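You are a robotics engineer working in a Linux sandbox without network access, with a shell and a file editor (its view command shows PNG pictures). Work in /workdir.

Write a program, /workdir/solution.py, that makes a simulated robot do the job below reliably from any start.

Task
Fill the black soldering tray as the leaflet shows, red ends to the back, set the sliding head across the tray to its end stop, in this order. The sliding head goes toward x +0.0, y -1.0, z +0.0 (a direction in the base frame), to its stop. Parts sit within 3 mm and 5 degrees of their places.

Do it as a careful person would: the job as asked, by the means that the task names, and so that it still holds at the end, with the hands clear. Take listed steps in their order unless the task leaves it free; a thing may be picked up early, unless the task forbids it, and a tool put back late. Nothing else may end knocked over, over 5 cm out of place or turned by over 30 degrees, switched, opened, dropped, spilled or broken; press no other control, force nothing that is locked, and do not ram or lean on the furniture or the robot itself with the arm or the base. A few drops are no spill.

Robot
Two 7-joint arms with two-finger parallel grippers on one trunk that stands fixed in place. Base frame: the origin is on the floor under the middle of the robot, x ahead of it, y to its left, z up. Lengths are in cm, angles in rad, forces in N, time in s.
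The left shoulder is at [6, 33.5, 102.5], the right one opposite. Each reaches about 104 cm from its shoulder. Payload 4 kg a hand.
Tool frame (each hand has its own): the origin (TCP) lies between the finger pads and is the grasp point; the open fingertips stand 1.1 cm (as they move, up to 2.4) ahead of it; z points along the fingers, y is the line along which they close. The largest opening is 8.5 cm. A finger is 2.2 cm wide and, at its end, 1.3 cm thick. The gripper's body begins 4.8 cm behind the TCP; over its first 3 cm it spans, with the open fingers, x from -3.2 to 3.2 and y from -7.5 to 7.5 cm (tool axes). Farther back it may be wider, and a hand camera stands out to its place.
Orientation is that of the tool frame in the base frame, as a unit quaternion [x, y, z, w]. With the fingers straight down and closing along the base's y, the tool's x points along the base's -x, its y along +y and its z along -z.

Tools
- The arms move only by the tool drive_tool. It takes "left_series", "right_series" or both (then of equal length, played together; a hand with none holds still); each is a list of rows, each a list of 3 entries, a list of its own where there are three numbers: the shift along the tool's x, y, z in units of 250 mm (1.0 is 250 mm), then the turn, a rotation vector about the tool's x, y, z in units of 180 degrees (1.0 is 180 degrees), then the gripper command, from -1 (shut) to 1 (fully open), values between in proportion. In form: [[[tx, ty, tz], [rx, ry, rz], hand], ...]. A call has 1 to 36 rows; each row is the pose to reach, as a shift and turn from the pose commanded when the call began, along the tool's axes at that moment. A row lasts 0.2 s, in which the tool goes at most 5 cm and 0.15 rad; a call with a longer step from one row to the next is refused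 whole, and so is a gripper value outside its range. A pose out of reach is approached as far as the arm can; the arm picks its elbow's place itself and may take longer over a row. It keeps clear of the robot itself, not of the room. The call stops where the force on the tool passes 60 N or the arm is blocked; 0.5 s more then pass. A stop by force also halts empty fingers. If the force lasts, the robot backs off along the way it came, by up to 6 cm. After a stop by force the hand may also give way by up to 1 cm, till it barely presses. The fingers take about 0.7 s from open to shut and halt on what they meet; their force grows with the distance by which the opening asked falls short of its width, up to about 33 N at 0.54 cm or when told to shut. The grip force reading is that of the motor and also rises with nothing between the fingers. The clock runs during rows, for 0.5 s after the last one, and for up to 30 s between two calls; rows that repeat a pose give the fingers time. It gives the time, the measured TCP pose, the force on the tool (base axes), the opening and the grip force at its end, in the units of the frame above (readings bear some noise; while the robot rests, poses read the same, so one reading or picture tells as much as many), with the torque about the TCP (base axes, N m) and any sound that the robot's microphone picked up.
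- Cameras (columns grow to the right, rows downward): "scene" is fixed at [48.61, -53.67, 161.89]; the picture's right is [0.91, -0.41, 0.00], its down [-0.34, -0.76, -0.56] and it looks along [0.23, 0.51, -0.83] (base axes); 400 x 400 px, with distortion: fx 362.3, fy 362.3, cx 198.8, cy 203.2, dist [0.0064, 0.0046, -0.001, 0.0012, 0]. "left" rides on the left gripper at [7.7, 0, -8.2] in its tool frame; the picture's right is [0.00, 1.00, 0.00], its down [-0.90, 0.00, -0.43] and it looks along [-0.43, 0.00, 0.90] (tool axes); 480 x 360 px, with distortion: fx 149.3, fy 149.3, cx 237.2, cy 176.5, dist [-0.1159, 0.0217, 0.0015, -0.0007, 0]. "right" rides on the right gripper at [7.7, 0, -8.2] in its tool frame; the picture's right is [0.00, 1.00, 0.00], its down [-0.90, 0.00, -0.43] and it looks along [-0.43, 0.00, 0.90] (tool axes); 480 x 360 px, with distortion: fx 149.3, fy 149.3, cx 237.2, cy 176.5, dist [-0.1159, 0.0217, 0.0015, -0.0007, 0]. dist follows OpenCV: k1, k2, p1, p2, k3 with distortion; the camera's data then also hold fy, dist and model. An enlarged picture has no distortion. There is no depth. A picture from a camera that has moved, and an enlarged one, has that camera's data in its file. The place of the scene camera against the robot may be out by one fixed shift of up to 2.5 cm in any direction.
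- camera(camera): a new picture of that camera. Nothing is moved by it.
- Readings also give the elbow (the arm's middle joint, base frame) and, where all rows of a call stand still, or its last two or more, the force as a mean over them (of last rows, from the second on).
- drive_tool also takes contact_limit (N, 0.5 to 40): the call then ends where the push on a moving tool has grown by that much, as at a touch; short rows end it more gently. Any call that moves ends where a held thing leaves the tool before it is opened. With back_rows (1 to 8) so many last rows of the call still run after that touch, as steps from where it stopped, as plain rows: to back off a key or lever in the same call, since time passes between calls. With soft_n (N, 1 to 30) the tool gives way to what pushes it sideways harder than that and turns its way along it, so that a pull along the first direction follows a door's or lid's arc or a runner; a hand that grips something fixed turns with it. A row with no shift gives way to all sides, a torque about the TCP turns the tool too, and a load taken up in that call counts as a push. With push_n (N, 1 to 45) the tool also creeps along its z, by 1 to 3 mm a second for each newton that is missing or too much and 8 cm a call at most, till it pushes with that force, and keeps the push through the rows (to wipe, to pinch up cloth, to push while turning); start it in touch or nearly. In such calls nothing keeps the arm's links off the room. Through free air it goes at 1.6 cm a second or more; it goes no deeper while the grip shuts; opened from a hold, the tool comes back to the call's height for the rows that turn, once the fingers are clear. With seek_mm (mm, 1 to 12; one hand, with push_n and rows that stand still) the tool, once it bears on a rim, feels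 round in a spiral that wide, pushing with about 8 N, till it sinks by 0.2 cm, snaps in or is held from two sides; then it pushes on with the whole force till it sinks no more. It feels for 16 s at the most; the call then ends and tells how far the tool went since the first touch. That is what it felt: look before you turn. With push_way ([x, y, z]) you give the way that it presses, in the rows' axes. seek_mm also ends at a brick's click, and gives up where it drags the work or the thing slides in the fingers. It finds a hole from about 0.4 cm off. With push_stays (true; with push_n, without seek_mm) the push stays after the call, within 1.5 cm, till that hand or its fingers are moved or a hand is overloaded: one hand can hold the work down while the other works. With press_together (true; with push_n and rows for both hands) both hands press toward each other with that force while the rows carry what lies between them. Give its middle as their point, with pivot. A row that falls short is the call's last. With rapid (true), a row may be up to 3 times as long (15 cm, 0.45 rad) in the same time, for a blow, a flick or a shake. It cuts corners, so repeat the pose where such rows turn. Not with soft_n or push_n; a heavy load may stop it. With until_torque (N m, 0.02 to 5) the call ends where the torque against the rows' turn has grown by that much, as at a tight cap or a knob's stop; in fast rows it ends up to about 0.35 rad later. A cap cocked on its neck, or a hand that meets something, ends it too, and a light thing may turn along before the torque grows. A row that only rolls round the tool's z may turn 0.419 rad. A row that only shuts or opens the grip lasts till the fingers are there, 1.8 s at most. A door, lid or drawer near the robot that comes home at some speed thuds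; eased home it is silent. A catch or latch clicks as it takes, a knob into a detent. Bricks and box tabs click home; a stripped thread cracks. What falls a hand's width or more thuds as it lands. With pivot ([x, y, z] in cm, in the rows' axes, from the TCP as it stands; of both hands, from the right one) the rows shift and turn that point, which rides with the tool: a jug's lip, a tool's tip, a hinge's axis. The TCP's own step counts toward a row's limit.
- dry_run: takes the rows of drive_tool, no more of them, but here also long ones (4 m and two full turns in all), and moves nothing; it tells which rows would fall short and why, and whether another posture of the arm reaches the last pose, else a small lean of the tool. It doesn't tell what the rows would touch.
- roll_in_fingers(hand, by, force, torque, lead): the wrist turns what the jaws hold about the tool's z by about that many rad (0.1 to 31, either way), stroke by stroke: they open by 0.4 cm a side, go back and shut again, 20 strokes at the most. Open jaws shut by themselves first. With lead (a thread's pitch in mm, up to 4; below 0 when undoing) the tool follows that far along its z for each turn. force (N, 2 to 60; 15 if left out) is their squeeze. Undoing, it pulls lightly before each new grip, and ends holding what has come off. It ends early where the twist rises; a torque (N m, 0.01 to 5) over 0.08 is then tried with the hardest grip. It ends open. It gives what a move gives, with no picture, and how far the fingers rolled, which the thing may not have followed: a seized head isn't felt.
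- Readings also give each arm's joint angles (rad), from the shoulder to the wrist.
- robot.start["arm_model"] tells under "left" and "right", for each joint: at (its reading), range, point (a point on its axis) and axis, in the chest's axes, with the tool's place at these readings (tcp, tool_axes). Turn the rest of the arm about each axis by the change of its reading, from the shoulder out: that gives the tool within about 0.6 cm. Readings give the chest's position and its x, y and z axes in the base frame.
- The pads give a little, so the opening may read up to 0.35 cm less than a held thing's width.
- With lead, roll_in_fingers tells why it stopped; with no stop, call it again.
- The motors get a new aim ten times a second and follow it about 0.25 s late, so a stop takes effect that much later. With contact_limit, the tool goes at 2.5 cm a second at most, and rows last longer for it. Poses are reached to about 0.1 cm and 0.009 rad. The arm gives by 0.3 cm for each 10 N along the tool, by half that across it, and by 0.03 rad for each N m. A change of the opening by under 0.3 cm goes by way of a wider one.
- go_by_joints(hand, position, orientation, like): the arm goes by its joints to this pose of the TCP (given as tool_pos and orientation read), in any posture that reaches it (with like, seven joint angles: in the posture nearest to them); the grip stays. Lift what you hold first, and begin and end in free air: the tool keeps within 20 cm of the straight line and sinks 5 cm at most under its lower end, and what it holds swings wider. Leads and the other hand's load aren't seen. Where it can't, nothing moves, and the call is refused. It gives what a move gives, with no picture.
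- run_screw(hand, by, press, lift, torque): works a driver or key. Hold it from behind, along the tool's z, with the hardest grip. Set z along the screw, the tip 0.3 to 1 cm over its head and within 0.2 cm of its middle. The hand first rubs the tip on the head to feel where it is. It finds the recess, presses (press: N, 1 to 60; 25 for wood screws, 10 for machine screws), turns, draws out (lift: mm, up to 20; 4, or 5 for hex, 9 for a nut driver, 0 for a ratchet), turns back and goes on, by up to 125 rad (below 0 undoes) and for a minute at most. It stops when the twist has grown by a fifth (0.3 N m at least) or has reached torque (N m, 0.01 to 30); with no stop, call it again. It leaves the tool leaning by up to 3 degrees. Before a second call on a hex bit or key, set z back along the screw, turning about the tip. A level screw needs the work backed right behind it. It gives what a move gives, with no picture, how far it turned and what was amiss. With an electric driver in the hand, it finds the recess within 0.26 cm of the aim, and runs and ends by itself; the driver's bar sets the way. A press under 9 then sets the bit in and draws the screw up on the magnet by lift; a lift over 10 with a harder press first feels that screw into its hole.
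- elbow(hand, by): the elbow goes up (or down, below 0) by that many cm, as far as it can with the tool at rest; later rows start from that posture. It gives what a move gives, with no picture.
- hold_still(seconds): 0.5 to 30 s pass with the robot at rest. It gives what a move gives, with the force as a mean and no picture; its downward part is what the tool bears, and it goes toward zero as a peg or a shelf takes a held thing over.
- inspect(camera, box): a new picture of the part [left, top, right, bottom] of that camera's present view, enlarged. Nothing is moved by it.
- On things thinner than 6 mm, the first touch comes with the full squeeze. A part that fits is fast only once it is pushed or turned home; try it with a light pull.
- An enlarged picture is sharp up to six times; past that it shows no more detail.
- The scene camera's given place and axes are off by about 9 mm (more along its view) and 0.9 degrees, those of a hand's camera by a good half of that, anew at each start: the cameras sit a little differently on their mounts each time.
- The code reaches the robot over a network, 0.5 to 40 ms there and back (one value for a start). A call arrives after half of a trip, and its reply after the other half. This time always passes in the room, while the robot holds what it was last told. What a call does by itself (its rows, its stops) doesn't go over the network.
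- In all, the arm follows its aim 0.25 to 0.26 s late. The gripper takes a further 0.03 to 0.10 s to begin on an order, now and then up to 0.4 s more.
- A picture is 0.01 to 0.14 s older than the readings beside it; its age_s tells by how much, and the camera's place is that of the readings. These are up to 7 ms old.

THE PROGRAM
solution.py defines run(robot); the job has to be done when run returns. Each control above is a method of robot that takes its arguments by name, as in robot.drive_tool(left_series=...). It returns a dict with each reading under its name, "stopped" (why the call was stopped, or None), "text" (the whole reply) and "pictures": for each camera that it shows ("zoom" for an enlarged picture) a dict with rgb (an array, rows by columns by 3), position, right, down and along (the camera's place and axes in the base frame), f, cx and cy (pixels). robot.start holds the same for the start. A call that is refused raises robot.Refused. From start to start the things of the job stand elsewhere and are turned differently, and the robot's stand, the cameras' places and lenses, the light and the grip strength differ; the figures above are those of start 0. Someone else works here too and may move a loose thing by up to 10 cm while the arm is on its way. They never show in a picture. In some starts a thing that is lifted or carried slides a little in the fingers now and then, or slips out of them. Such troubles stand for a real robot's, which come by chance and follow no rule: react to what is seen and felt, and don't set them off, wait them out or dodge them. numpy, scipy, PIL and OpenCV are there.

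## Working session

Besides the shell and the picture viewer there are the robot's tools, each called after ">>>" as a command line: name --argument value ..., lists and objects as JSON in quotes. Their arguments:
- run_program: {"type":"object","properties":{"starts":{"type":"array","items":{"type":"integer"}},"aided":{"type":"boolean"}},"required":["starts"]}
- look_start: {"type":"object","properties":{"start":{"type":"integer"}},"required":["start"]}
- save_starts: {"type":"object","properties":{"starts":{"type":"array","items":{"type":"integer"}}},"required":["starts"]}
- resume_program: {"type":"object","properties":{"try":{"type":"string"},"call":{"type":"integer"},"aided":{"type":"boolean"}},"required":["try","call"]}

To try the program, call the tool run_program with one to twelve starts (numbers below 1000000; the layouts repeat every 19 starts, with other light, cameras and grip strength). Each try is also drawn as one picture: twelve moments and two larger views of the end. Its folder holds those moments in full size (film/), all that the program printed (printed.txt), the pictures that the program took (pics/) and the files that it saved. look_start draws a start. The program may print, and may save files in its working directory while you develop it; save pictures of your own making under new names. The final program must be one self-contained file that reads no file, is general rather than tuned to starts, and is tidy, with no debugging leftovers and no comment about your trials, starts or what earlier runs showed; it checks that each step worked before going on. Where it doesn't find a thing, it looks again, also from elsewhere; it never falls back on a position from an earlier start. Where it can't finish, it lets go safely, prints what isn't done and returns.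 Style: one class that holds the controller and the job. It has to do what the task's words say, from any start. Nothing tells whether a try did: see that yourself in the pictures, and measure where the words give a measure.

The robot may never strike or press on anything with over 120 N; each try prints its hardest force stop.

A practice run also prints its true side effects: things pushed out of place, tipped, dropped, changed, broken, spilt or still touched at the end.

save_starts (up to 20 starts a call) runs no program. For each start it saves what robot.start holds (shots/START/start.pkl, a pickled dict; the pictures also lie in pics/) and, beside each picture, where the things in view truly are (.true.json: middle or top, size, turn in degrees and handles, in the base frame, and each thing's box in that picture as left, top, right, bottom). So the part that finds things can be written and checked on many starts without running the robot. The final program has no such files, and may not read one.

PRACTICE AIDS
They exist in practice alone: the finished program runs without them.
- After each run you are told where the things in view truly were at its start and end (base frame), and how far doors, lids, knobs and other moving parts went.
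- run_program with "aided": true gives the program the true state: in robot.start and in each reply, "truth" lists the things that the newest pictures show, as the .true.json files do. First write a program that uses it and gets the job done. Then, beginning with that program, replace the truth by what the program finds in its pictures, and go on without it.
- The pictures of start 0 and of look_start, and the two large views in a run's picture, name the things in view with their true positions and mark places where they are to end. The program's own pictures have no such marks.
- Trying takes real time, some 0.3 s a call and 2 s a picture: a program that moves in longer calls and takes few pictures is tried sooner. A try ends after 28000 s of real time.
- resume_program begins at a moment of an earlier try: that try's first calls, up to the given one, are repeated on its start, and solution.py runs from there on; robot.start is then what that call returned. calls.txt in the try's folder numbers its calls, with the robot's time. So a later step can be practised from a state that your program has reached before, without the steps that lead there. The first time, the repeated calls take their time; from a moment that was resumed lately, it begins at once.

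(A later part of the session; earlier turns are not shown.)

```bash
cd /workdir; cat dev/src/e_job.py
```

```text
    # ------------------------------------------------------------ finding loose parts

    def on_tray(self, pose):
        """A pose's position in the tray's frame."""
        return carry(inv(self.tray), pose[:3, 3])

    def known(self, model):
        return [part for part in self.loose if part.model is model]

    def forget(self, parts):
        self.loose = [part for part in self.loose if all(part is not other for other in parts)]

    def seated(self, model):
        return [self.tray @ slot.pose for slot in self.slots if slot.filled and slot.model is model]

    def accounted_for(self, model):
        """The poses of all parts of one kind that are in their slots or known to lie elsewhere."""
        return self.seated(model) + [part.pose for part in self.known(model)]

    def enter(self, model, pose, examined):
        """List a loose part, unless it is accounted for already or cannot be where it seems to be."""
        x, y, z = self.on_tray(pose)
        new = all(distance(pose, other) > 1 for other in self.accounted_for(model))
        if new and x < 32 and abs(y) < 52 and BENCH - .5 < z < 6 and gap(np.array([[x, y, 0]]), RAIL) > 0:
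            self.loose.append(Record(model=model, pose=pose, examined=examined))

    def notice(self, view, model):
        """Take a closer look at each patch in a view that may be an unknown part of some kind."""
        height = self.tray[2, 3] + BENCH + 1.3
        marks = [carry(self.tray, (7.15, y, -.36)) for y in COLUMNS if model is PANEL]
        bars = self.accounted_for(BAR) if model is PANEL else self.seated(BAR)
        for patch, place, yaw in patches(view, model, height, [(bar, grown(BAR.boxes, .4)) for bar in bars]):
            points = marks + [carry(pose, patch.centre) for pose in self.accounted_for(model)]
            if any(norm(on_level(view, pixels(view, point), height)[0] - place) < .8 for point in points):
                continue
            closer = self.look(place, 3 + model.bounds[1] + .8 * patch.centre[0])
            pose, quality = identify(closer, model, patch, place, yaw)
            self.note("identify", model.name, quality, twist(pose))
            if quality > .65:
                self.enter(model, self.grounded(view, model, pose), examined=False)

    def surfaced(self, view, bar):
        """A bar's pose without its roll, moved toward the camera until it is not sunk into what lies under it."""
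        bar = flat(bar[:3, 3], heading(bar)) @ frame(turn=(0, -np.arcsin(bar[2, 0]), 0))
        supports, nearer = np.vstack([self.ground, TRAY.slab]), unit(view.eye - bar[:3, 3])
        poses = [shifted(bar, step * nearer) for step in np.arange(0, 7, .2)]
        points = skin(BAR.bounds, 1)
        return next((pose for pose in poses if gap(carry(inv(self.tray) @ pose, points), supports) > -.3), bar)

    def grounded(self, view, model, pose):
        """A pose set upright and moved along the line of sight onto the bench, if the part seems to stand there."""
        level = self.tray[2, 3] + BENCH - model.bounds[4]
        place = on_level(view, pixels(view, pose[:3, 3]), level)[0]
        upright = flat(.25 * pose[:3, 3] + .75 * place, heading(pose))
        apart = gap(carry(inv(self.tray) @ upright, skin(model.bounds, 1)), self.ground[1:]) > -.1
        if model is BAR:
            return upright if apart and pose[2, 3] < level + 1 else self.surfaced(view, pose)
        standing = model is LINK and apart and pose[2, 2] > .99 and abs(pose[2, 3] - level) < 1
        return upright if standing else pose

    def examine(self, part):
        """Settle from several slanting views how a tumbled link lies; one view often leaves that open."""
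        point, views = part.pose[:3, 3], []
        self.forget([part])
        self.use("left" if self.on_tray(part.pose)[1] > -5 else "right")
        self.asked[self.hand] = FULL_OPENING
        for yaw in (0, -50, -100, 50, -150):
            pose = next(self.viewpoints(point, 17, (-5, 10, 25, 45), (yaw,)), None)
            if pose is not None and len(views) < 3:
                self.travel(pose)
                views.append(self.look(point, 4))
        if not views:
            return
        pose, quality = reconcile(views, part.model, point)
        self.note("EXAMINE", quality, len(views), pose[:3, 3], "tilt", np.degrees(np.arccos(pose[2, 2])))
        if quality > .62:
            self.enter(part.model, pose, examined=True)

    def examine_all(self):
        for part in self.known(LINK):
            if is_tumbled(part) and not part.examined:
                self.examine(part)

    def missing(self, model):
        """How many parts of one kind are neither in their slots nor known to lie elsewhere."""
        return sum(slot.model is model for slot in self.slots) - len(self.accounted_for(model))

    def survey(self, model, likeliest):
        """Look over the bench, from the likeliest place on, until all parts of one kind are accounted for.

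        After a fruitless search, the next one looks from other sides.
        """
        away, variant = 28 + .42 * model.bounds[1], self.searches % 3
        for spot in sorted(self.SPOTS, key=lambda spot: norm(np.subtract(spot, likeliest))):
            if self.missing(model) <= 0:
                return
            with suppress(Mishap):
                self.use("left" if spot[1] > 0 else "right")
                point = carry(self.tray, (*spot, BENCH))
                poses = list(islice(self.viewpoints(point, away), 2 * variant + 1))
                if poses:
                    self.asked[self.hand] = FULL_OPENING
                    self.travel(poses[-1])
                    self.notice(self.look(point, away - 12.5), model)
                    self.examine_all()

    def take_stock(self):
        """Find all loose parts, and note where the rack stands from the panels that lie on it."""
        for model in (BAR, LINK, PANEL):
            self.survey(model, model.usual)
        places = [self.on_tray(part.pose) for part in self.known(PANEL)]
        pieces = [RACK + np.repeat((x, y, -.85), 2) for x, y, z in places if x < -10 and z > -1.4]
        self.ground = np.vstack([GROUND, *pieces])

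    # ------------------------------------------------------------ choosing a part and a grasp

    def wrist_turn(self, hand, start, goal):
        return np.degrees(abs(attitude(hand, goal) - attitude(hand, start))[2])

    def placing(self, hand, start, slot, hold, width, margin=1.0, swings=(0,)):
        """The nearest pose, in the tray's frame, in which a part that is held in some way can be set into a slot."""
        targets = [slot.pose @ flat(yaw=turn) for turn in slot.model.turns]
        targets.sort(key=lambda target: self.wrist_turn(hand, start, self.tray @ target @ inv(hold)))
        for target in [target @ frame(turn=swing * hold[1, :3]) for target, swing in product(targets, swings)]:
            tool = self.tray @ target @ inv(hold)
            if (tool[2, 2] < -.55 and tool[2, 0] > -.4 and reaches(hand, shifted(tool, self.ABOVE))
                    and self.room(tool, MACHINE, width) > margin and self.room(tool, TRAY.boxes, width) > .08
                    and self.room(tool, GROUND, width) > -.15):
                return target
        return None

    def carrying(self, hand, tool, slot, grasp):
        """What it costs to bring a part from a grasp into a slot, with a fresh grasp on the way if need be."""
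        hold = pinched(inv(grasp.tool))
        target = self.placing(hand, tool, slot, hold, grasp.width, 2.5)
        if target is None:
            _, tilt, fall = set_down(frame(), slot.model, hold, grasp.width)
            return 4 + tilt / 10 + 4 * (tilt > 42) + 6 * (tilt > 83 and slot.model is PANEL) + 2 * fall
        return self.wrist_turn(hand, tool, self.tray @ target @ inv(hold)) / 150

    def leeway(self, tool, opening, part):
        """How far the open hand stays from everything but the part that it is after."""
        points = carry(tool, gripper_skin(opening))
        others = [(other.pose, other.model.boxes) for other in self.loose if other is not part]
        others += [(self.tray @ slot.pose, slot.model.boxes) for slot in self.slots if slot.filled]
        others = [other for other in others if distance(other[0], tool) < 7 + other[1].max()]
        return min(gap(carry(inv(pose), points), boxes) for pose, boxes in [(self.tray, FIXTURES), *others])

    def way_out(self, hand, tool, grasp, part):
        """The roomiest straight way from a grasp up into the open, and the room along it."""
        def room(way):
            rooms = [self.leeway(shifted(tool, way * share), grasp.opening, part) for share in (.15, .3, .5, .75, 1)]
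            return min(.9, *rooms)

        back, aside = -tool[:3, 2], np.array([0, SIDE[hand], 0])
        ways = [4.2 * unit(way) for way in (part.pose[:3, :3] @ grasp.up, back, back + (.4, 0, 0), back + .4 * aside)]
        rooms = [room(way) if way[2] > 2 and reaches(hand, shifted(tool, way)) else -9 for way in ways]
        return ways[np.argmax(rooms)], max(rooms)

    def plan(self, slot, parts, hands=HANDS):
        """The best part for a slot, and the hand and grasp with which to take it."""
        best = Record(cost=45, part=None)
        for (part, ways), hand in product([(part, ways_to_take(part)) for part in parts], hands):
            middle = self.on_tray(part.pose)
            base = (norm(middle - slot.pose[:3, 3]) / 25 + .5 * (hand != self.hand)
                    + max(0, -SIDE[hand] * middle[1]) / 10 + max(0, -SIDE[hand] * slot.pose[1, 3]) / 10)
            for grasp in ways:
                cost, tool = base + grasp.cost, part.pose @ grasp.tool
                if cost > best.cost:
                    break
                if (not reaches(hand, tool) or tool[2, 2] > -.55
                        or self.room(tool, self.ground, grasp.width or grasp.opening) < -.12):
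                    continue
                room = self.leeway(tool, grasp.opening, part)
                cost += sum(4 for other in self.failed if distance(tool, other) < 1 and angle(tool, other) < 12)
                cost += 3 * max(0, -tool[2, 0] - .2)
                if cost + crowding(room) < best.cost and grasp.width:
                    cost += self.carrying(hand, tool, slot, grasp)
                if cost + crowding(room) < best.cost:
                    way, room_out = self.way_out(hand, tool, grasp, part)
                    cost += crowding(min(room, room_out))
                    if cost < best.cost:
                        best = Record(cost=cost, part=part, hand=hand, grasp=grasp, way=way, room=min(room, room_out))
        return best if best.part else None

    # ------------------------------------------------------------ picking up

    def best_seen(self, model, pose):
        """Where to look for a part under the hand; of a bar, the end on the camera's side has to be in view."""
        along = pose[:3, 0] * (self.here()[:3, 0] @ pose[:3, 0])
        return pose[:3, 3] + 6 * along * (model is BAR)

    def sight(self, part):
        """A part's pose as seen from close by, or None if it is no longer there."""
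        model = part.model
        view = self.look(self.best_seen(model, part.pose), 3.5 + .8 * model.bounds[1])
        turns, tilt = np.arange(-2, 3) * 5 / model.bounds[1], .02 if part.pose[2, 2] > .995 else .1
        for edges in model.close_ups or [model]:
            rolls = np.unique(np.arange(-3, 4) * edges.sway)
            guesses = [part.pose @ flat(yaw=turn) @ frame(turn=(roll, 0, 0)) for turn, roll in product(turns, rolls)]
            pose, quality = locate(view, edges, guesses, 1.0, (.5, .5, .3, max(tilt, edges.sway), tilt, .2))
            self.note("sight", quality, twist(inv(part.pose) @ pose))
            if quality > .78:
                break
        if quality < (.5 if part.examined else .78):
            part.examined = False
            for patch, place, yaw in patches(view, model, part.pose[2, 3]):
                if norm((place - carry(part.pose, patch.centre))[:2]) < 1.2 + patch.play:
                    other, fitting = identify(view, model, patch, place, yaw)
                    pose, quality = best_of([(pose, quality), (other, fitting - .03 * distance(other, part.pose))])
                    self.note("resight", quality, twist(inv(part.pose) @ pose))
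        return self.grounded(view, model, pose) if quality > .5 else None

    def grip(self, part, grasp):
        """Shut the fingers on a part. It counts as held if it has the right width; a tumbled link has many."""
        self.set_opening(0)
        self.forget([part])
        narrowest, widest = (.55, 2.5) if is_tumbled(part) else (grasp.width - .35, grasp.width + .25)
        if narrowest < self.opening() < widest:
            self.held = Record(model=part.model, width=self.opening(), narrowest=narrowest - .2,
                               hold=pinched(inv(self.here()) @ part.pose))
            self.vacated.append(part)
        else:
            self.set_opening(grasp.opening)

    def sweep_out(self, part, grasp):
        """Close the fingers most of the way, at an even height, so that one of them pushes a link along."""
        start = self.here()
        for opening in (7.6, 6.4, 4.8, 2.4):
            self.drive([start @ frame((0, 0, fingertip(FULL_OPENING) - fingertip(opening)))])
            self.set_opening(opening)
        self.set_opening(3.2)
        part.pose, part.examined = part.pose @ frame(grasp.sweep), False

    def pick(self, plan):
        """Take a part up, unless it turns out to lie elsewhere than thought, or has to be swept out first."""
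        part, grasp = plan.part, plan.grasp
        self.note("PLAN", plan.hand, part.model.name, part.pose[:3, 3], "cost", plan.cost, "room", plan.room, "att", np.degrees(attitude(plan.hand, part.pose @ grasp.tool)).round(), grasp.width, grasp.opening, plan.way)
        self.use(plan.hand)
        self.set_opening(grasp.opening if grasp.width else 2)
        self.failed.append(part.pose @ grasp.tool)
        self.sought = part.pose
        self.travel(shifted(part.pose @ grasp.tool, plan.way))
        self.set_opening(grasp.opening)
        pose = self.sight(part)
        if pose is None:
            self.forget([part])
            raise Mishap(f"a {part.model.name} is not where it was")
        tool = pose @ grasp.tool
        moved, part.pose = distance(pose, part.pose) > .7 or angle(pose, part.pose) > 12, pose
        room = self.leeway(tool, grasp.opening, part)
        self.note("room now", room, "stretch", stretch(self.hand, tool))
        if moved or room < min(plan.room, .5) - .15 or stretch(self.hand, tool) > REACH + .25:
            part.examined = part.examined and not moved
            self.failed.pop()
            return
        legs = [(shifted(tool, .85 * plan.way), .4), (shifted(tool, .45 * plan.way), .4), (tool, .18)]
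        left = self.feel(legs, 4) if room > .6 else self.feel(legs, 7, soft=3)
        self.note("approach left", left)
< truncated lines 260-287 >
...iew.tool) @ bar), twist(grasp))
        if quality < .5 or self.feel([(bar @ shifted(grasp, (0, 0, 2)), .4), (bar @ grasp, .2)], 4) > .5:
            return None
        self.set_opening(0)
        if not BAR.narrow < self.opening() < 1.65:
            return None
        return Record(model=BAR, width=self.opening(), narrowest=.85, hold=pinched(inv(self.here()) @ bar))

    def hand_over(self, slot):
        """A bar that feels narrow is held by its holed faces; pass it to the other hand, a quarter turn round."""
        giver, taker = HANDS[::SIDE[self.hand]]
        given, taken = self.held, None
        hold, roll = given.hold @ flat(yaw=180 * (given.hold[0, 0] < 0)), SIDE[giver] * np.pi / 4
        self.travel(self.tray @ frame((-4, -6, 4.8), (-roll, 0, 0)) @ inv(hold))
        try:
            self.hand, self.held = taker, None
            taken = self.take_over(self.tool[giver] @ hold @ frame(turn=(2 * roll, 0, 0)), self.tool[giver], slot)
        finally:
            self.hand, keeper = (giver, taker) if taken else (taker, giver)
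            self.set_opening(3.2)
            self.move(self.here() @ frame((0, 0, -6)))
            self.use(keeper)
            self.held = taken or given
        if not taken:
            raise Mishap("the other hand did not get hold of a bar")

    # ------------------------------------------------------------ setting down

    def look_at_slot(self, slot, pose):
        """A view of a part at or over its slot, and the tray's pose as that view shows it."""
        model = slot.model
        view = self.look(self.best_seen(model, pose) + (0, 0, -1), 4 + (.7 if model is BAR else .55) * model.bounds[1])
        screens = [(pose, model.bounds[None])]
        screens += [(self.tray @ other.pose, other.model.bounds[None]) for other in self.slots if other.filled]
        tray, quality = locate(view, TRAY, [self.tray], .4, (.3, .3, .2, .0005, .0005, .02), screens)
        self.note("local tray", quality, twist(inv(self.tray) @ tray))
        return view, tray if quality > .5 else self.tray

    def check_hold(self, view):
        """Measure how the part sits in the fingers; tells whether it could be made out."""
        model, hold = self.held.model, self.held.hold
        edges, ways = model.gripped, [unit(np.cross(view.tool[:3, 1], (0, 0, 1)))]
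        across, reach = abs(hold[1, :3]) > .7, min(1.3, .2 * model.bounds[1])
        spread = np.r_[np.where(across, .1, (reach, reach, reach / 4)), np.where(across, .03, .01)]
        pose, quality = locate(view, edges, [view.tool @ hold], reach, spread, ways=ways)
        self.note("hold", quality, twist(inv(view.tool @ hold) @ pose), twist(inv(view.tool) @ pose)[:3])
        if quality < .82:
            slips = [shifted(view.tool @ hold @ frame(turn=tilt * hold[1, :3]), (0, 0, -drop))
                     for drop, tilt in product(np.arange(-1, 7) * .17, np.arange(-4, 5) * model.swing)]
            slid, fitting = locate(view, edges, slips, reach, spread * (1, 1, 2, 2, 2, 1), ways=ways)
            self.note("wide hold", fitting, twist(inv(view.tool @ hold) @ slid))
            if fitting > max(.65, quality + .15):
                pose, quality = slid, fitting
        if quality > .55:
            self.held.hold = inv(view.tool) @ pose
        return quality > .55

    def let_go(self):
        """Open the fingers wider than any of the part, and draw them off it."""
        span = np.ptp(carry(self.held.hold, skin(self.held.model.bounds, np.inf))[:, 1])
        self.held = None
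        self.set_opening(max(span, self.opening()) + .45)
        self.feel([(shifted(self.here(), (0, 0, 3.8)), .5)], 12)

    def line_up(self, slot):
        """Bring the held part over its slot; gives the tool pose that will seat it, or None if there is none."""
        tray, looked_from = self.tray, None
        swings = (0, .05, -.05, .1, -.1) if slot.model is LINK else (0,)
        for _ in range(5):
            target = self.placing(self.hand, self.here(), slot, self.held.hold, self.held.width, swings=swings)
            if target is None:
                break
            tool = tray @ target @ inv(self.held.hold)
            hover = shifted(tool, self.HOVER)
            if looked_from is not None and distance(looked_from, hover) < .7 and angle(looked_from, hover) < 3:
                return tool
            if distance(self.here(), hover) > 1.5 or angle(self.here(), hover) > 10:
                self.travel(shifted(tool, self.ABOVE))
            self.feel([(hover, .5)], 4)
            view, tray = self.look_at_slot(slot, self.here() @ self.held.hold)
            if not self.check_hold(view):
                break
            looked_from = view.tool
        return None

    def insert(self, slot):
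        """Lower the held part into its slot, wobbling it if it catches; tells whether it went in."""
        aside = self.tray[:3, 0] * .2 * np.sign(slot.pose[0, 3]) * (slot.model is PANEL)
        for wobble in (.1 * (slot.model is BAR), .1, .15, .1):
            tool = self.line_up(slot)
            if tool is None:
                break
            legs = [(shifted(tool, aside + (0, 0, 2.3)), .4)]
            if slot.model is PANEL:
                legs += [(shifted(tool, aside + (0, 0, .9)), .25), (shifted(tool, (0, 0, .65)), .15)]
            left = self.feel(legs + [(shifted(tool, (0, 0, -.12)), .06 if wobble else .11)], 8 if wobble else 5, wobble)
            self.note("INSERT", slot.model.name, "wobble", wobble, "left", left)
            if left < .35:
                self.let_go()
                return True
            self.feel([(shifted(self.here(), (0, 0, 3.5 - left)), .5)], 12)
        return False

    def suits_for_leaving(self, tool):
        """Whether the held part can be left at a tool pose, and taken well from there even if it falls over."""
        pose = tool @ self.held.hold
        corners, top = carry(pose, skin(self.held.model.bounds, 1)), pose[:3, 2]
        again = leaning(pose[:3, 3] + (0, 0, 2), np.degrees(np.arctan2(-top[1], -top[0])), 45)
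        tools = [tool, again] if self.held.model is LINK and top[2] < .75 else [tool]
        raised = GROUND[1] if self.held.model is PANEL and top[2] > .9 else self.ground[1:]
        return (all(reaches(self.hand, shifted(tool, self.ABOVE)) for tool in tools)
                and all(self.leeway(tool, round(self.held.width + 1.5, 1), None) > 1 for tool in tools)
                and self.room(tool, self.ground, self.held.width) > -.15 and self.room(tool, NEIGHBOURS) > 1
                and gap(carry(inv(self.tray), corners), np.vstack([MACHINE, NEIGHBOURS, raised])) > 1
                and all(gap(carry(inv(part.pose), corners), part.model.boxes) > 2 for part in self.loose))

    def put_aside(self):
        """Set the held part down on a free place, as nearly upright as the hand can, to seek and take it afresh.

        If no place is free, it goes back to where it came from.
        """
        model, hand, hold = self.held.model, self.hand, self.held.hold
        places = [part.pose @ flat(yaw=yaw) for part in self.vacated for yaw in (0, 180)
                  if part.model is model is not LINK and part.pose[2, 2] > .998 and self.on_tray(part.pose)[0] < 10]
        places += [self.tray @ flat((x, SIDE[hand] * y, BENCH - model.bounds[4]), yaw)
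                   for x, y, yaw in product((10, 5, -1, -6, -13), (30, 34, 38, 41, 45), range(0, 360, 30))]
        tools = [set_down(place, model, hold, self.held.width)[0] for place in places]
        tools.sort(key=lambda tool: distance(tool, self.here()) + self.wrist_turn(hand, self.here(), tool) / 8)
        tool = next(filter(self.suits_for_leaving, tools), self.vacated[-1].pose @ inv(hold))
        self.note("ASIDE", (tool @ hold)[:3, 3], "tilt", np.degrees(np.arccos(min(1, (tool @ hold)[2, 2]))), "att", np.degrees(attitude(hand, tool)).round())
        self.travel(shifted(tool, self.ABOVE))
        self.feel([(shifted(tool, (0, 0, 1.5)), .4), (shifted(tool, (0, 0, -.8)), .12)], 3)
        self.sought = self.here() @ hold
        self.failed.append(self.here())
        self.forget(self.known(model))
        self.let_go()

    def looks_seated(self, slot):
        """Whether the hand's camera shows a part lying true in a slot."""
        view, tray = self.look_at_slot(slot, self.tray @ slot.pose)
        pose, quality = locate(view, slot.model.seated, [tray @ slot.pose], .4, (.3, .3, .1, .03, .03, .1))
        off, corners = inv(tray @ slot.pose) @ pose, skin(slot.model.bounds, np.inf)
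        worst = norm(carry(off, corners) - corners, axis=1).max()
        self.note("SEATED", slot.model.name, quality, worst, twist(off))
        return quality > .55 and worst < (.6 if slot.model is BAR else .33) and abs(twist(off)[5]) < np.radians(4)

    def is_seated(self, slot):
        """Check a slot from where the hand is and, in doubt, from better places."""
        if self.looks_seated(slot):
            return True
        self.asked[self.hand] = FULL_OPENING
        for pose in islice(self.viewpoints((self.tray @ slot.pose)[:3, 3], 17 + slot.model.bounds[1]), 0, 4, 3):
            self.travel(pose)
            if self.looks_seated(slot):
                return True
        return False

    def fetch(self, slot):
        """Look for parts that suit a slot, as far as need be, and take one up; strays on the tray come first."""
        model = slot.model
        self.examine_all()
        self.survey(model, self.on_tray(self.sought)[:2])
        self.searches += self.missing(model) > 0
        strays = [part for part in self.known(model) if norm(self.on_tray(part.pose)[:2] / (10.5, 18), np.inf) < 1]
        inside = [part for part in strays if distance(part.pose, self.tray @ slot.pose) < .6]
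        if inside and self.is_seated(slot):
            slot.filled = True
            self.forget(inside)
            return
        plan = self.plan(slot, strays) or self.plan(slot, self.known(model))
        if plan is None:
            self.forget(self.known(model))
            self.searches += 1
        else:
            self.pick(plan)

    def fill(self, slot):
        """Get a part into a slot, starting over after any mishap."""
        self.sought, self.searches = self.tray @ flat((*slot.model.usual, 0)), 0
        for _ in range(20):
            try:
                if not self.held:
                    self.fetch(slot)
                if self.held and slot.model is BAR and self.held.width < BAR.narrow:
                    self.hand_over(slot)
                if self.held and self.insert(slot):
                    self.sought = self.here()
                    slot.filled = self.is_seated(slot)
                elif self.held:
                    self.put_aside()
            except Mishap as mishap:
                self.note("MISHAP", mishap)
                self.sought = self.here()
                self.withdraw()
            if slot.filled:
                return
        raise Mishap(f"a {slot.model.name} would not go into its place")

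    def fill_all(self, model):
        """Fill the slots for one kind of part, and look them over once more before they get covered."""
        slots = [slot for slot in self.slots if slot.model is model]
        for _ in range(3):
            for slot in slots:
                if not slot.filled:
                    self.fill(slot)
            self.asked[self.hand] = FULL_OPENING
            self.travel(next(self.viewpoints(self.tray[:3, 3], 24)))
            for slot in slots:
                slot.filled = self.is_seated(slot)
            if all(slot.filled for slot in slots):
                return
        raise Mishap(f"a {model.name} does not stay in its place")

    # ------------------------------------------------------------ the head

    def handle_grip(self, along):
        return self.tray @ leaning((0, along, 17.2), -30, 30)

    def find_head(self, likely):
        """How far along the rail the head stands, going by its yellow spool; the likeliest place is tried first."""
        for along in [likely, *range(HEAD_START, HEAD_STOP - 1, -8)]:
            self.move(shifted(self.handle_grip(along), (-3, 0, 7)))
            view = self.look(carry(self.tray, (10, along, 11)), 12)
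            spots = np.argwhere(coloured(view, (58, 90), 70))[:, ::-1]
            points = carry(inv(self.tray), on_level(view, spots, self.tray[2, 3] + 12.5))
            places = points[(abs(points[:, 0] - 10.2) < 3) & (abs(points[:, 1] - along) < 9), 1]
            if len(places) > 100:
                low, high = np.percentile(places, (3, 97))
                self.note("HEAD", len(places), low, high)
                if 2.3 < high - low < 5:
                    return (low + high) / 2
        raise Mishap("the head is not to be found")

    def slide_head(self):
        """Take the head by its handle and ease it along the rail to its stop."""
        self.use("left")
        self.asked[self.hand] = FULL_OPENING
        self.travel(shifted(self.handle_grip(HEAD_START), (-3, 0, 7)))
        along = self.find_head(HEAD_START)
        for _ in range(4):
            self.move(shifted(self.handle_grip(along), (-3, 0, 7)))
            if self.feel([(self.handle_grip(along), .5)], 6) < .5:
                self.set_opening(0)
            felt_stop = False
            if 2.4 < self.opening() < 4.5:
                self.feel([(self.handle_grip(min(along, HEAD_STOP + 1)), .5)], 25, soft=10)
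                felt_stop = self.feel([(self.handle_grip(HEAD_STOP - 1.2), .1)], 10, soft=10) > .3
            self.set_opening(FULL_OPENING)
            self.move(shifted(self.here(), (-3, 0, 7)))
            along = self.find_head(self.on_tray(self.here())[1])
            if felt_stop and along < HEAD_STOP + .6:
                self.move(self.home_pose())
                return
        raise Mishap("the head did not get to its stop")

    # ------------------------------------------------------------ the whole job

    def give_up(self):
        """Set down whatever is held, and take the hand away."""
        for step in (self.withdraw, lambda: self.held and self.put_aside(), lambda: self.travel(self.home_pose())):
            try:
                step()
            except Mishap as mishap:
                print(f"While clearing up, {mishap}.")

    def run(self):
        try:
            for self.hand in HANDS:
                self.untwist()
            for hand in HANDS[::-1]:
                self.use(hand)
                self.calibrate()
            self.take_stock()
            for model in (PANEL, LINK, BAR):
                self.fill_all(model)
            self.slide_head()
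            print("Done: the tray is filled and the head stands at its stop.")
        except Mishap as mishap:
            missing = ", ".join(slot.model.name for slot in self.slots if not slot.filled) or "none"
            print(f"Not done: {mishap}. Parts not in place: {missing}. The head is not at its stop.")
            if self.tray is not None:
                self.give_up()
```

```bash
cd /workdir; sed -n 255,292p dev/src/e_job.py; cat dev/src/d_robot.py
```

```text
            self.failed.pop()
            return
        legs = [(shifted(tool, .85 * plan.way), .4), (shifted(tool, .45 * plan.way), .4), (tool, .18)]
        left = self.feel(legs, 4) if room > .6 else self.feel(legs, 7, soft=3)
        self.note("approach left", left)
        down = left < 1.3 * grasp.bite
        if down and grasp.width:
            self.grip(part, grasp)
        elif down:
            self.sweep_out(part, grasp)
        above = shifted(self.here(), plan.way * (1 - left / norm(plan.way)))
        if self.feel([(above, .5)], 12, soft=30 if room > .6 else 5) > 3 and self.held:
            self.let_go()
        if self.held or down and not grasp.width:
            self.failed.pop()
        else:
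            raise Mishap(f"a {part.model.name} could not be gripped")

    def take_over(self, bar, giver, slot):
        """Grip a bar beside the hand that holds it out, in a way that suits a slot; gives the new hold, or None."""
        def cost(grasp):
            tool = bar @ grasp.tool
            apart = gap(carry(inv(giver) @ tool, gripper_skin(3.2)), gripper_boxes(3.2))
            target = self.placing(self.hand, tool, slot, inv(grasp.tool), grasp.width, 2)
            strain = 10 if target is None else max(0, stretch(self.hand, self.tray @ target @ grasp.tool) - REACH + 4)
            return grasp.cost + 2 * strain + 100 * (apart < 1.8 or not reaches(self.hand, tool))

        grasp = min(BAR.handovers, key=cost).tool
        self.set_opening(3.2)
        self.travel(bar @ shifted(grasp, self.ABOVE))
        view = self.look(self.best_seen(BAR, bar), 15)
        bar, quality = locate(view, BAR.seated, [bar], 1.0, (.5, .5, .03, .01, .003, .05))
        self.note("held out", quality, twist(inv(view.tool) @ bar), twist(grasp))
        if quality < .5 or self.feel([(bar @ shifted(grasp, (0, 0, 2)), .4), (bar @ grasp, .2)], 4) > .5:
            return None
        self.set_opening(0)
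        if not BAR.narrow < self.opening() < 1.65:
            return None


# ---------------------------------------------------------------- the job

class Mishap(Exception):
    """A step did not go as planned."""


class TrayJob:
    ABOVE, HOVER = (0, 0, 4.2), (0, 0, 3.4)
    SPOTS = [(-14, 8), (-14, 28), (-14, -10), (0, 35), (17, 27), (0, -32), (0, 8), (0, -8), (-14, -30),
             (14, 40), (14, -36), (-6, 46), (-4, -44)]

    def __init__(self, robot):
        self.robot = robot
        self.state = robot.start
        self.lens = {hand: robot.start["pictures"][hand] for hand in HANDS}
        self.mount = {hand: MOUNT for hand in HANDS}
        self.tool = {hand: self.reading(hand) for hand in HANDS}
        self.averaged = {hand: 1 for hand in HANDS}
        self.asked = {hand: FULL_OPENING for hand in HANDS}
        self.hand = "left"
        self.tray = self.held = self.sought = None
        self.ground, self.searches = GROUND, 0
        self.loose, self.vacated, self.failed = [], [], []
        self.slots = [Record(model=model, pose=pose, filled=False) for model, pose in
                      [(PANEL, flat((ROWS[0], y, -.32))) for y in COLUMNS]
                      + [(PANEL, flat((ROWS[1], y, -.32))) for y in COLUMNS[::-1]]
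                      + [(LINK, flat((0, y, .53), 90)) for y in COLUMNS]
                      + [(BAR, flat((x, 0, .43), 90)) for x in ROWS]]

    # ------------------------------------------------------------ plain moves of the working hand

    def reading(self, hand):
        return frame(self.state[f"{hand}_tool_pos"], Rotation.from_quat(self.state[f"{hand}_orientation"]).as_rotvec())

    def here(self):
        return self.tool[self.hand]

    def opening(self):
        return float(np.clip(self.state[f"{self.hand}_gripper_width"], 0, FULL_OPENING))

    def arrive(self, aim):
        """Take in a move's result. The arm is steadier than its readings, so they only nudge the known pose."""
        hand, reading = self.hand, self.reading(self.hand)
        arrived = not self.state["stopped"] and distance(reading, aim) < .7 and angle(reading, aim) < 3
        self.averaged[hand] = min(self.averaged[hand] + 1, 15) if arrived else 1
        nudge = twist(inv(aim) @ reading) / self.averaged[hand]
        self.tool[hand] = aim @ frame(nudge[:3], nudge[3:])
        if self.held and self.opening() < self.held.narrowest:
            self.held = None
            raise Mishap("a part slipped out of the fingers")
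        return arrived

    def command(self, control, **arguments):
        try:
            return getattr(self.robot, control)(**arguments)
        except self.robot.Refused as refusal:
            raise Mishap(f"the robot refused a call ({refusal})") from refusal

    def drive(self, poses, **options):
        """Drive through some poses, one row each; tells whether the tool got to the last."""
        grip = 2 * self.asked[self.hand] / FULL_OPENING - 1
        for first in range(0, len(poses), 36):
            batch = poses[first:first + 36]
            steps = [twist(inv(self.here()) @ pose) for pose in batch]
            rows = [[(step[:3] / 25).tolist(), (step[3:] / np.pi).tolist(), grip] for step in steps]
            self.state = self.command("drive_tool", **{f"{self.hand}_series": rows}, **options)
            if not self.arrive(batch[-1]):
                return False
        return True

    def move(self, goal):
        return self.drive(between(self.hand, self.here(), goal) + [goal])

    def feel(self, legs, force, wobble=0.0, soft=30):
        """Creep along some legs, each a goal and a step, until something is touched; gives the distance left.

        A touch counts once it stops the tool a second time at the same place. The arm follows its rows
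        most exactly in the soft mode, which is by default so stiff that it does not give way.
        """
        poses = [self.here()]
        for goal, step in legs:
            start = poses[-1]
            way = twist(inv(start) @ goal)
            count = int(max(norm(way[:3]) / step, norm(way[3:]) / .05)) + 1
            poses += [start @ frame(way[:3] * k / count, way[3:] * k / count) for k in range(1, count + 1)]
        for k in range(2, count):
            poses[-k] = shifted(poses[-k], wobble * np.array([np.cos(k), np.sin(k), 0]))
        while len(poses) > 1:
            before = self.here()
            if self.drive(poses[1:], contact_limit=force, soft_n=soft) or distance(before, self.here()) < .3:
                break
            poses = poses[max(1, np.argmin([distance(pose, self.here()) for pose in poses])):]
        return float((self.here() - goal)[:3, 3] @ unit((start - goal)[:3, 3]))

    def set_opening(self, opening):
        if opening != self.asked[self.hand] or abs(opening - self.opening()) > .3:
            self.asked[self.hand] = opening
            self.drive([self.here()])

    def home_pose(self):
        return leaning((46, 35 * SIDE[self.hand], 105), 0, 10)

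    def is_twisted(self):
        """Whether the wrist has swung round, so that it is bent the wrong way."""
        return abs(self.state[f"{self.hand}_joint angles"][4]) > 1.6

    def swing(self, goal, bend):
        """Go to a pose by the joints, into the posture from which the arm works, with the wrist bent about so far."""
        self.state = self.command("go_by_joints", hand=self.hand, position=goal[:3, 3].tolist(),
                                  orientation=Rotation.from_matrix(goal[:3, :3]).as_quat().tolist(),
                                  like=[0.3, 0.5, -0.1, 1.4, 0.0, bend, -0.3])
        self.arrive(goal)

    def untwist(self):
        """Bring the arm home in its usual posture; a twisted wrist has to be stretched out on the way."""
        for lean in (90, 100, 80, 110, 70, 60):
            if self.is_twisted():
                with suppress(Mishap):
                    self.swing(leaning((70, 35 * SIDE[self.hand], 90 + lean / 2), 0, lean), (75 - lean) / 60)
        self.swing(self.home_pose(), 1.1)

    def use(self, hand):
        """Make a hand the working one, once the other is out of the way."""
        if hand != self.hand:
            self.travel(self.home_pose())
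            self.hand = hand

    # ------------------------------------------------------------ travelling

    def room(self, tool, boxes, opening=None):
        """How far the hand, with what it holds, stays from some boxes in the tray's frame."""
        points = gripper_skin(round(opening or max(self.opening(), self.asked[self.hand]), 1))
        if self.held and not opening:
            points = np.vstack([points, carry(self.held.hold, skin(self.held.model.bounds, 1))])
        return gap(carry(inv(self.tray) @ tool, points), boxes)

    def is_free(self, start, goal, tight):
        """Whether a straight way keeps clear of things; near some tight places, it need only be no tighter."""
        def needed(pose):
            return min(1, *(room - .2 + .08 * distance(pose, end) for end, room in tight))

        longest = max(REACH, stretch(self.hand, start), stretch(self.hand, goal)) + .01
        return all(stretch(self.hand, pose) < longest and self.room(pose, CLUTTER) > needed(pose)
                   for pose in between(self.hand, start, goal, 1.5))

    def stations(self, pose):
        """Places by way of which the hand may come to a pose or leave it."""
        side, (x, y, z) = SIDE[self.hand], self.on_tray(pose)
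        shifts = [(0, 0, 2), (0, 0, 5), (0, 0, 10), (-3, 0, 16), (-5, 0, 24)]
        shifts += [(-5, 0, 2), (-10, 0, 2), (0, 4 * side, 0), (-.7, 4 * side, 1), (-1.5, 9 * side, 1)]
        shifts += [(front - x, aside - y, max(0, 4.5 - z))
                   for front, aside in product((-9.5, -13), (y, 14, 34 * side, 42 * side))]
        places = [shifted(pose, shift) for shift in shifts] + [pose @ frame((0, 0, -back)) for back in (8, 16, 24)]
        return [place for place in places if stretch(self.hand, place) < REACH + .3 and self.room(place, CLUTTER) > .8]

    def route(self, goal):
        """Tool poses along the shortest and lowest way found that keeps clear of the machine."""
        start = self.here()
        tight = [(end, self.room(end, CLUTTER)) for end in (start, goal)]
        places = [start, goal, *self.stations(start), *self.stations(goal), self.home_pose()]
        queue, reached = [(0, 0, [0])], set()
        while queue:
            _, length, way = heappop(queue)
            last = places[way[-1]]
            if way[-1] in reached or reached and not self.is_free(places[way[-2]], last, tight):
                continue
            if last is goal:
                legs = [between(self.hand, places[a], places[b]) for a, b in zip(way, way[1:])]
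                return sum(legs, []) + [goal]
            reached.add(way[-1])
            for k, place in enumerate(places):
                further = length + 3 + norm((place - last)[:3, 3] * (1, 1, 7 if self.held else 1))
                heappush(queue, (further + distance(place, goal), further, way + [k]))
        raise Mishap("there is no clear way for the hand")

    def withdraw(self):
        """Feel the way up into the open, if the hand is down among things."""
        if self.room(self.here(), CLUTTER) < 1:
            places = [shifted(self.here(), (0, 0, 3.8)), self.here() @ frame((0, 0, -4.5))]
            self.feel([(max(places, key=lambda place: min(1, self.room(place, MACHINE))), .5)], 12)

    def travel(self, goal):
        """Go to a pose; an arm that is twisted or gets stuck is brought back into its usual posture first."""
        if (self.held or not self.is_twisted()) and self.drive(self.route(goal)):
            return
        self.withdraw()
        self.drive(self.route(shifted(self.here(), (self.home_pose() - self.here())[:3, 3])))
        if distance(self.here(), self.home_pose()) < 8:
            self.untwist()
        if not self.drive(self.route(goal)):
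            raise Mishap("the arm did not get through")

    # ------------------------------------------------------------ looking

    def look(self, point, radius):
        """An enlarged picture of the surroundings of a point."""
        lens, tool = self.lens[self.hand], self.here()
        world = inv(tool @ self.mount[self.hand])
        x, y, depth = carry(world, point)
        off = np.array([x, y]) / depth
        squeeze = 1 + lens["dist"][0] * (off @ off) + lens["dist"][1] * (off @ off) ** 2
        size = np.array(lens["rgb"].shape[1::-1])
        half = size / size[1] * np.clip(lens["f"] * np.arctan(radius / depth), 27, size[1] / 2 - 1)
        middle = np.clip((lens["cx"], lens["cy"]) + lens["f"] * off * squeeze, half, size - half)
        box = [int(side) for side in (*(middle - half), *(middle + half))]
        picture = self.command("inspect", camera=self.hand, box=box)["pictures"]["zoom"]
        rgb = cv2.GaussianBlur(picture["rgb"].astype(np.float32), (0, 0), .7)
        screens = [(tool, gripper_boxes(self.opening()))] + ([] if self.tray is None else [(self.tray, MACHINE)])
        return Record(image=np.log(rgb + 20), hsv=cv2.cvtColor(rgb.astype(np.uint8), cv2.COLOR_RGB2HSV),
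                      focus=picture["f"], centre=np.array([picture["cx"], picture["cy"]]), world=world,
                      eye=inv(world)[:3, 3], tool=tool, screens=screens)

    def viewpoints(self, point, away, leans=(20, 30, 40, 50), yaws=(0, -30, 30, -60, 60, -90)):
        """Tool poses from which the camera sees a point from so far away."""
        sight = carry(MOUNT, away * unit(np.array([0, -.12, 1])))
        for lean, yaw in product(leans, yaws):
            pose = leaning((0, 0, 0), yaw * SIDE[self.hand], lean)
            pose[:3, 3] = point - carry(pose, sight)
            eye, aim = carry(inv(self.tray), [(pose @ MOUNT)[:3, 3], point])
            if (stretch(self.hand, pose) < REACH - .8 and self.room(pose, CLUTTER) > 1.2
                    and not crosses(eye, aim[None], grown(MACHINE, .8))[0]):
                yield pose

    def find_fingertips(self):
        """The pose of the point between the open fingertips, in the camera's frame."""
        best = Record(quality=0)
        for x, y in ((62, 38), (56, 44), (66, 30), (58, 22)):
            self.move(leaning((x, y * SIDE[self.hand], 104), 0, 28))
            model, tips = pads_model(self.opening()), self.here() @ frame((0, 0, fingertip(self.opening())))
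            view = self.look(carry(tips, (0, 0, -.7)), 5.5)
            view.screens = []
            tips, _ = sweep(view, model, [tips @ frame((0, 0, z)) for z in np.arange(-2, 2.1, .2)], 1.5, .1)
            tips, quality = fit([view], model, tips, (1, 1, 1, .003, .003, .03), (.25, .12, .06))
            self.note("pads", quality, twist(inv(view.tool) @ tips))
            if quality > best.quality:
                best = Record(quality=quality, pose=view.world @ tips)
            if quality > .8:
                break
        if best.quality < .5:
            raise Mishap("the camera does not show the fingers")
        return best.pose

    def find_tray(self):
        """Search the bench for the tray, from one place after another."""
        for x, y in ((52, 8), (52, -5), (58, 25), (45, 12)):
            self.move(leaning((x, y * SIDE[self.hand], 104), 0, 25))
            guess = flat((x + 18, 0, 76))
            view = self.look(guess[:3, 3], 35)
            pose, _ = sweep(view, TRAY.border, [guess @ flat(yaw=yaw) for yaw in range(-15, 16, 5)], 22, .6)
            pose, quality = fit([view], TRAY.border, pose, (3, 3, 3, .005, .005, .1), (1.5, 1, .5, .3))
            self.note("tray", quality, twist(pose))
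            if quality > .55:
                return pose
        raise Mishap("the tray is not to be found")

    def calibrate(self):
        """Work out how the camera sits on the hand, and where the tray stands, from views of fingers and tray."""
        side, sightings = SIDE[self.hand], []
        tips, tips_on_tool = self.find_fingertips(), np.array([0, 0, fingertip(self.opening())])
        first = self.mount[self.hand] = shifted(MOUNT, tips_on_tool - (MOUNT @ tips)[:3, 3])
        if self.tray is None:
            self.tray = self.find_tray()
        for place, yaw, lean in (((-6, 3, 11), 0, 20), ((-1, 2, 11), -90, 22), ((-6, 2, 11), -170, 5),
                                 ((-8, 6, 9), -30, 30), ((-5, 4, 10), 45, 12)):
            self.travel(leaning(carry(self.tray, np.multiply(place, (1, side, 1))), yaw * side, lean))
            view = self.look(self.tray[:3, 3], 15)
            pose, _ = sweep(view, TRAY, [shifted(self.tray, (0, 0, z)) for z in (0, -.4, .4, -.8, .8)], 1.6, .2)
            pose, quality = fit([view], TRAY, pose, (1, 1, 1, .01, .01, .03), (.3, .2, .12, .06))
            self.note("sighting", quality, twist(pose))
            if quality > .5:
                sightings.append((view.tool, view.world @ pose))
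            if len(sightings) == 4:
                break
        if len(sightings) < 3:
            raise Mishap("the tray is not seen well enough")

        def unpack(x):
            return first @ frame(x[:3], x[3:6]), flat(x[6:9], x[9])

        def misses(x):
            mount, tray = unpack(x)
            seen = [twist(inv(tray) @ tool @ mount @ pose) * (1, 1, 1, 15, 15, 30) for tool, pose in sightings]
            fingers = twist(mount @ tips)
            return np.concatenate([*seen, 3 * (fingers[:3] - tips_on_tool), [fingers[3:] @ (-18, 0, 24)]])

        result = least_squares(misses, np.r_[np.zeros(6), self.tray[:3, 3], 0], loss="soft_l1", f_scale=.1)
        self.mount[self.hand], self.tray = unpack(result.x)
        self.note("calib", self.hand, result.x, np.sqrt((result.fun[:-4].reshape(-1, 6) ** 2).mean(0)), len(sightings), result.fun[-4:])
```

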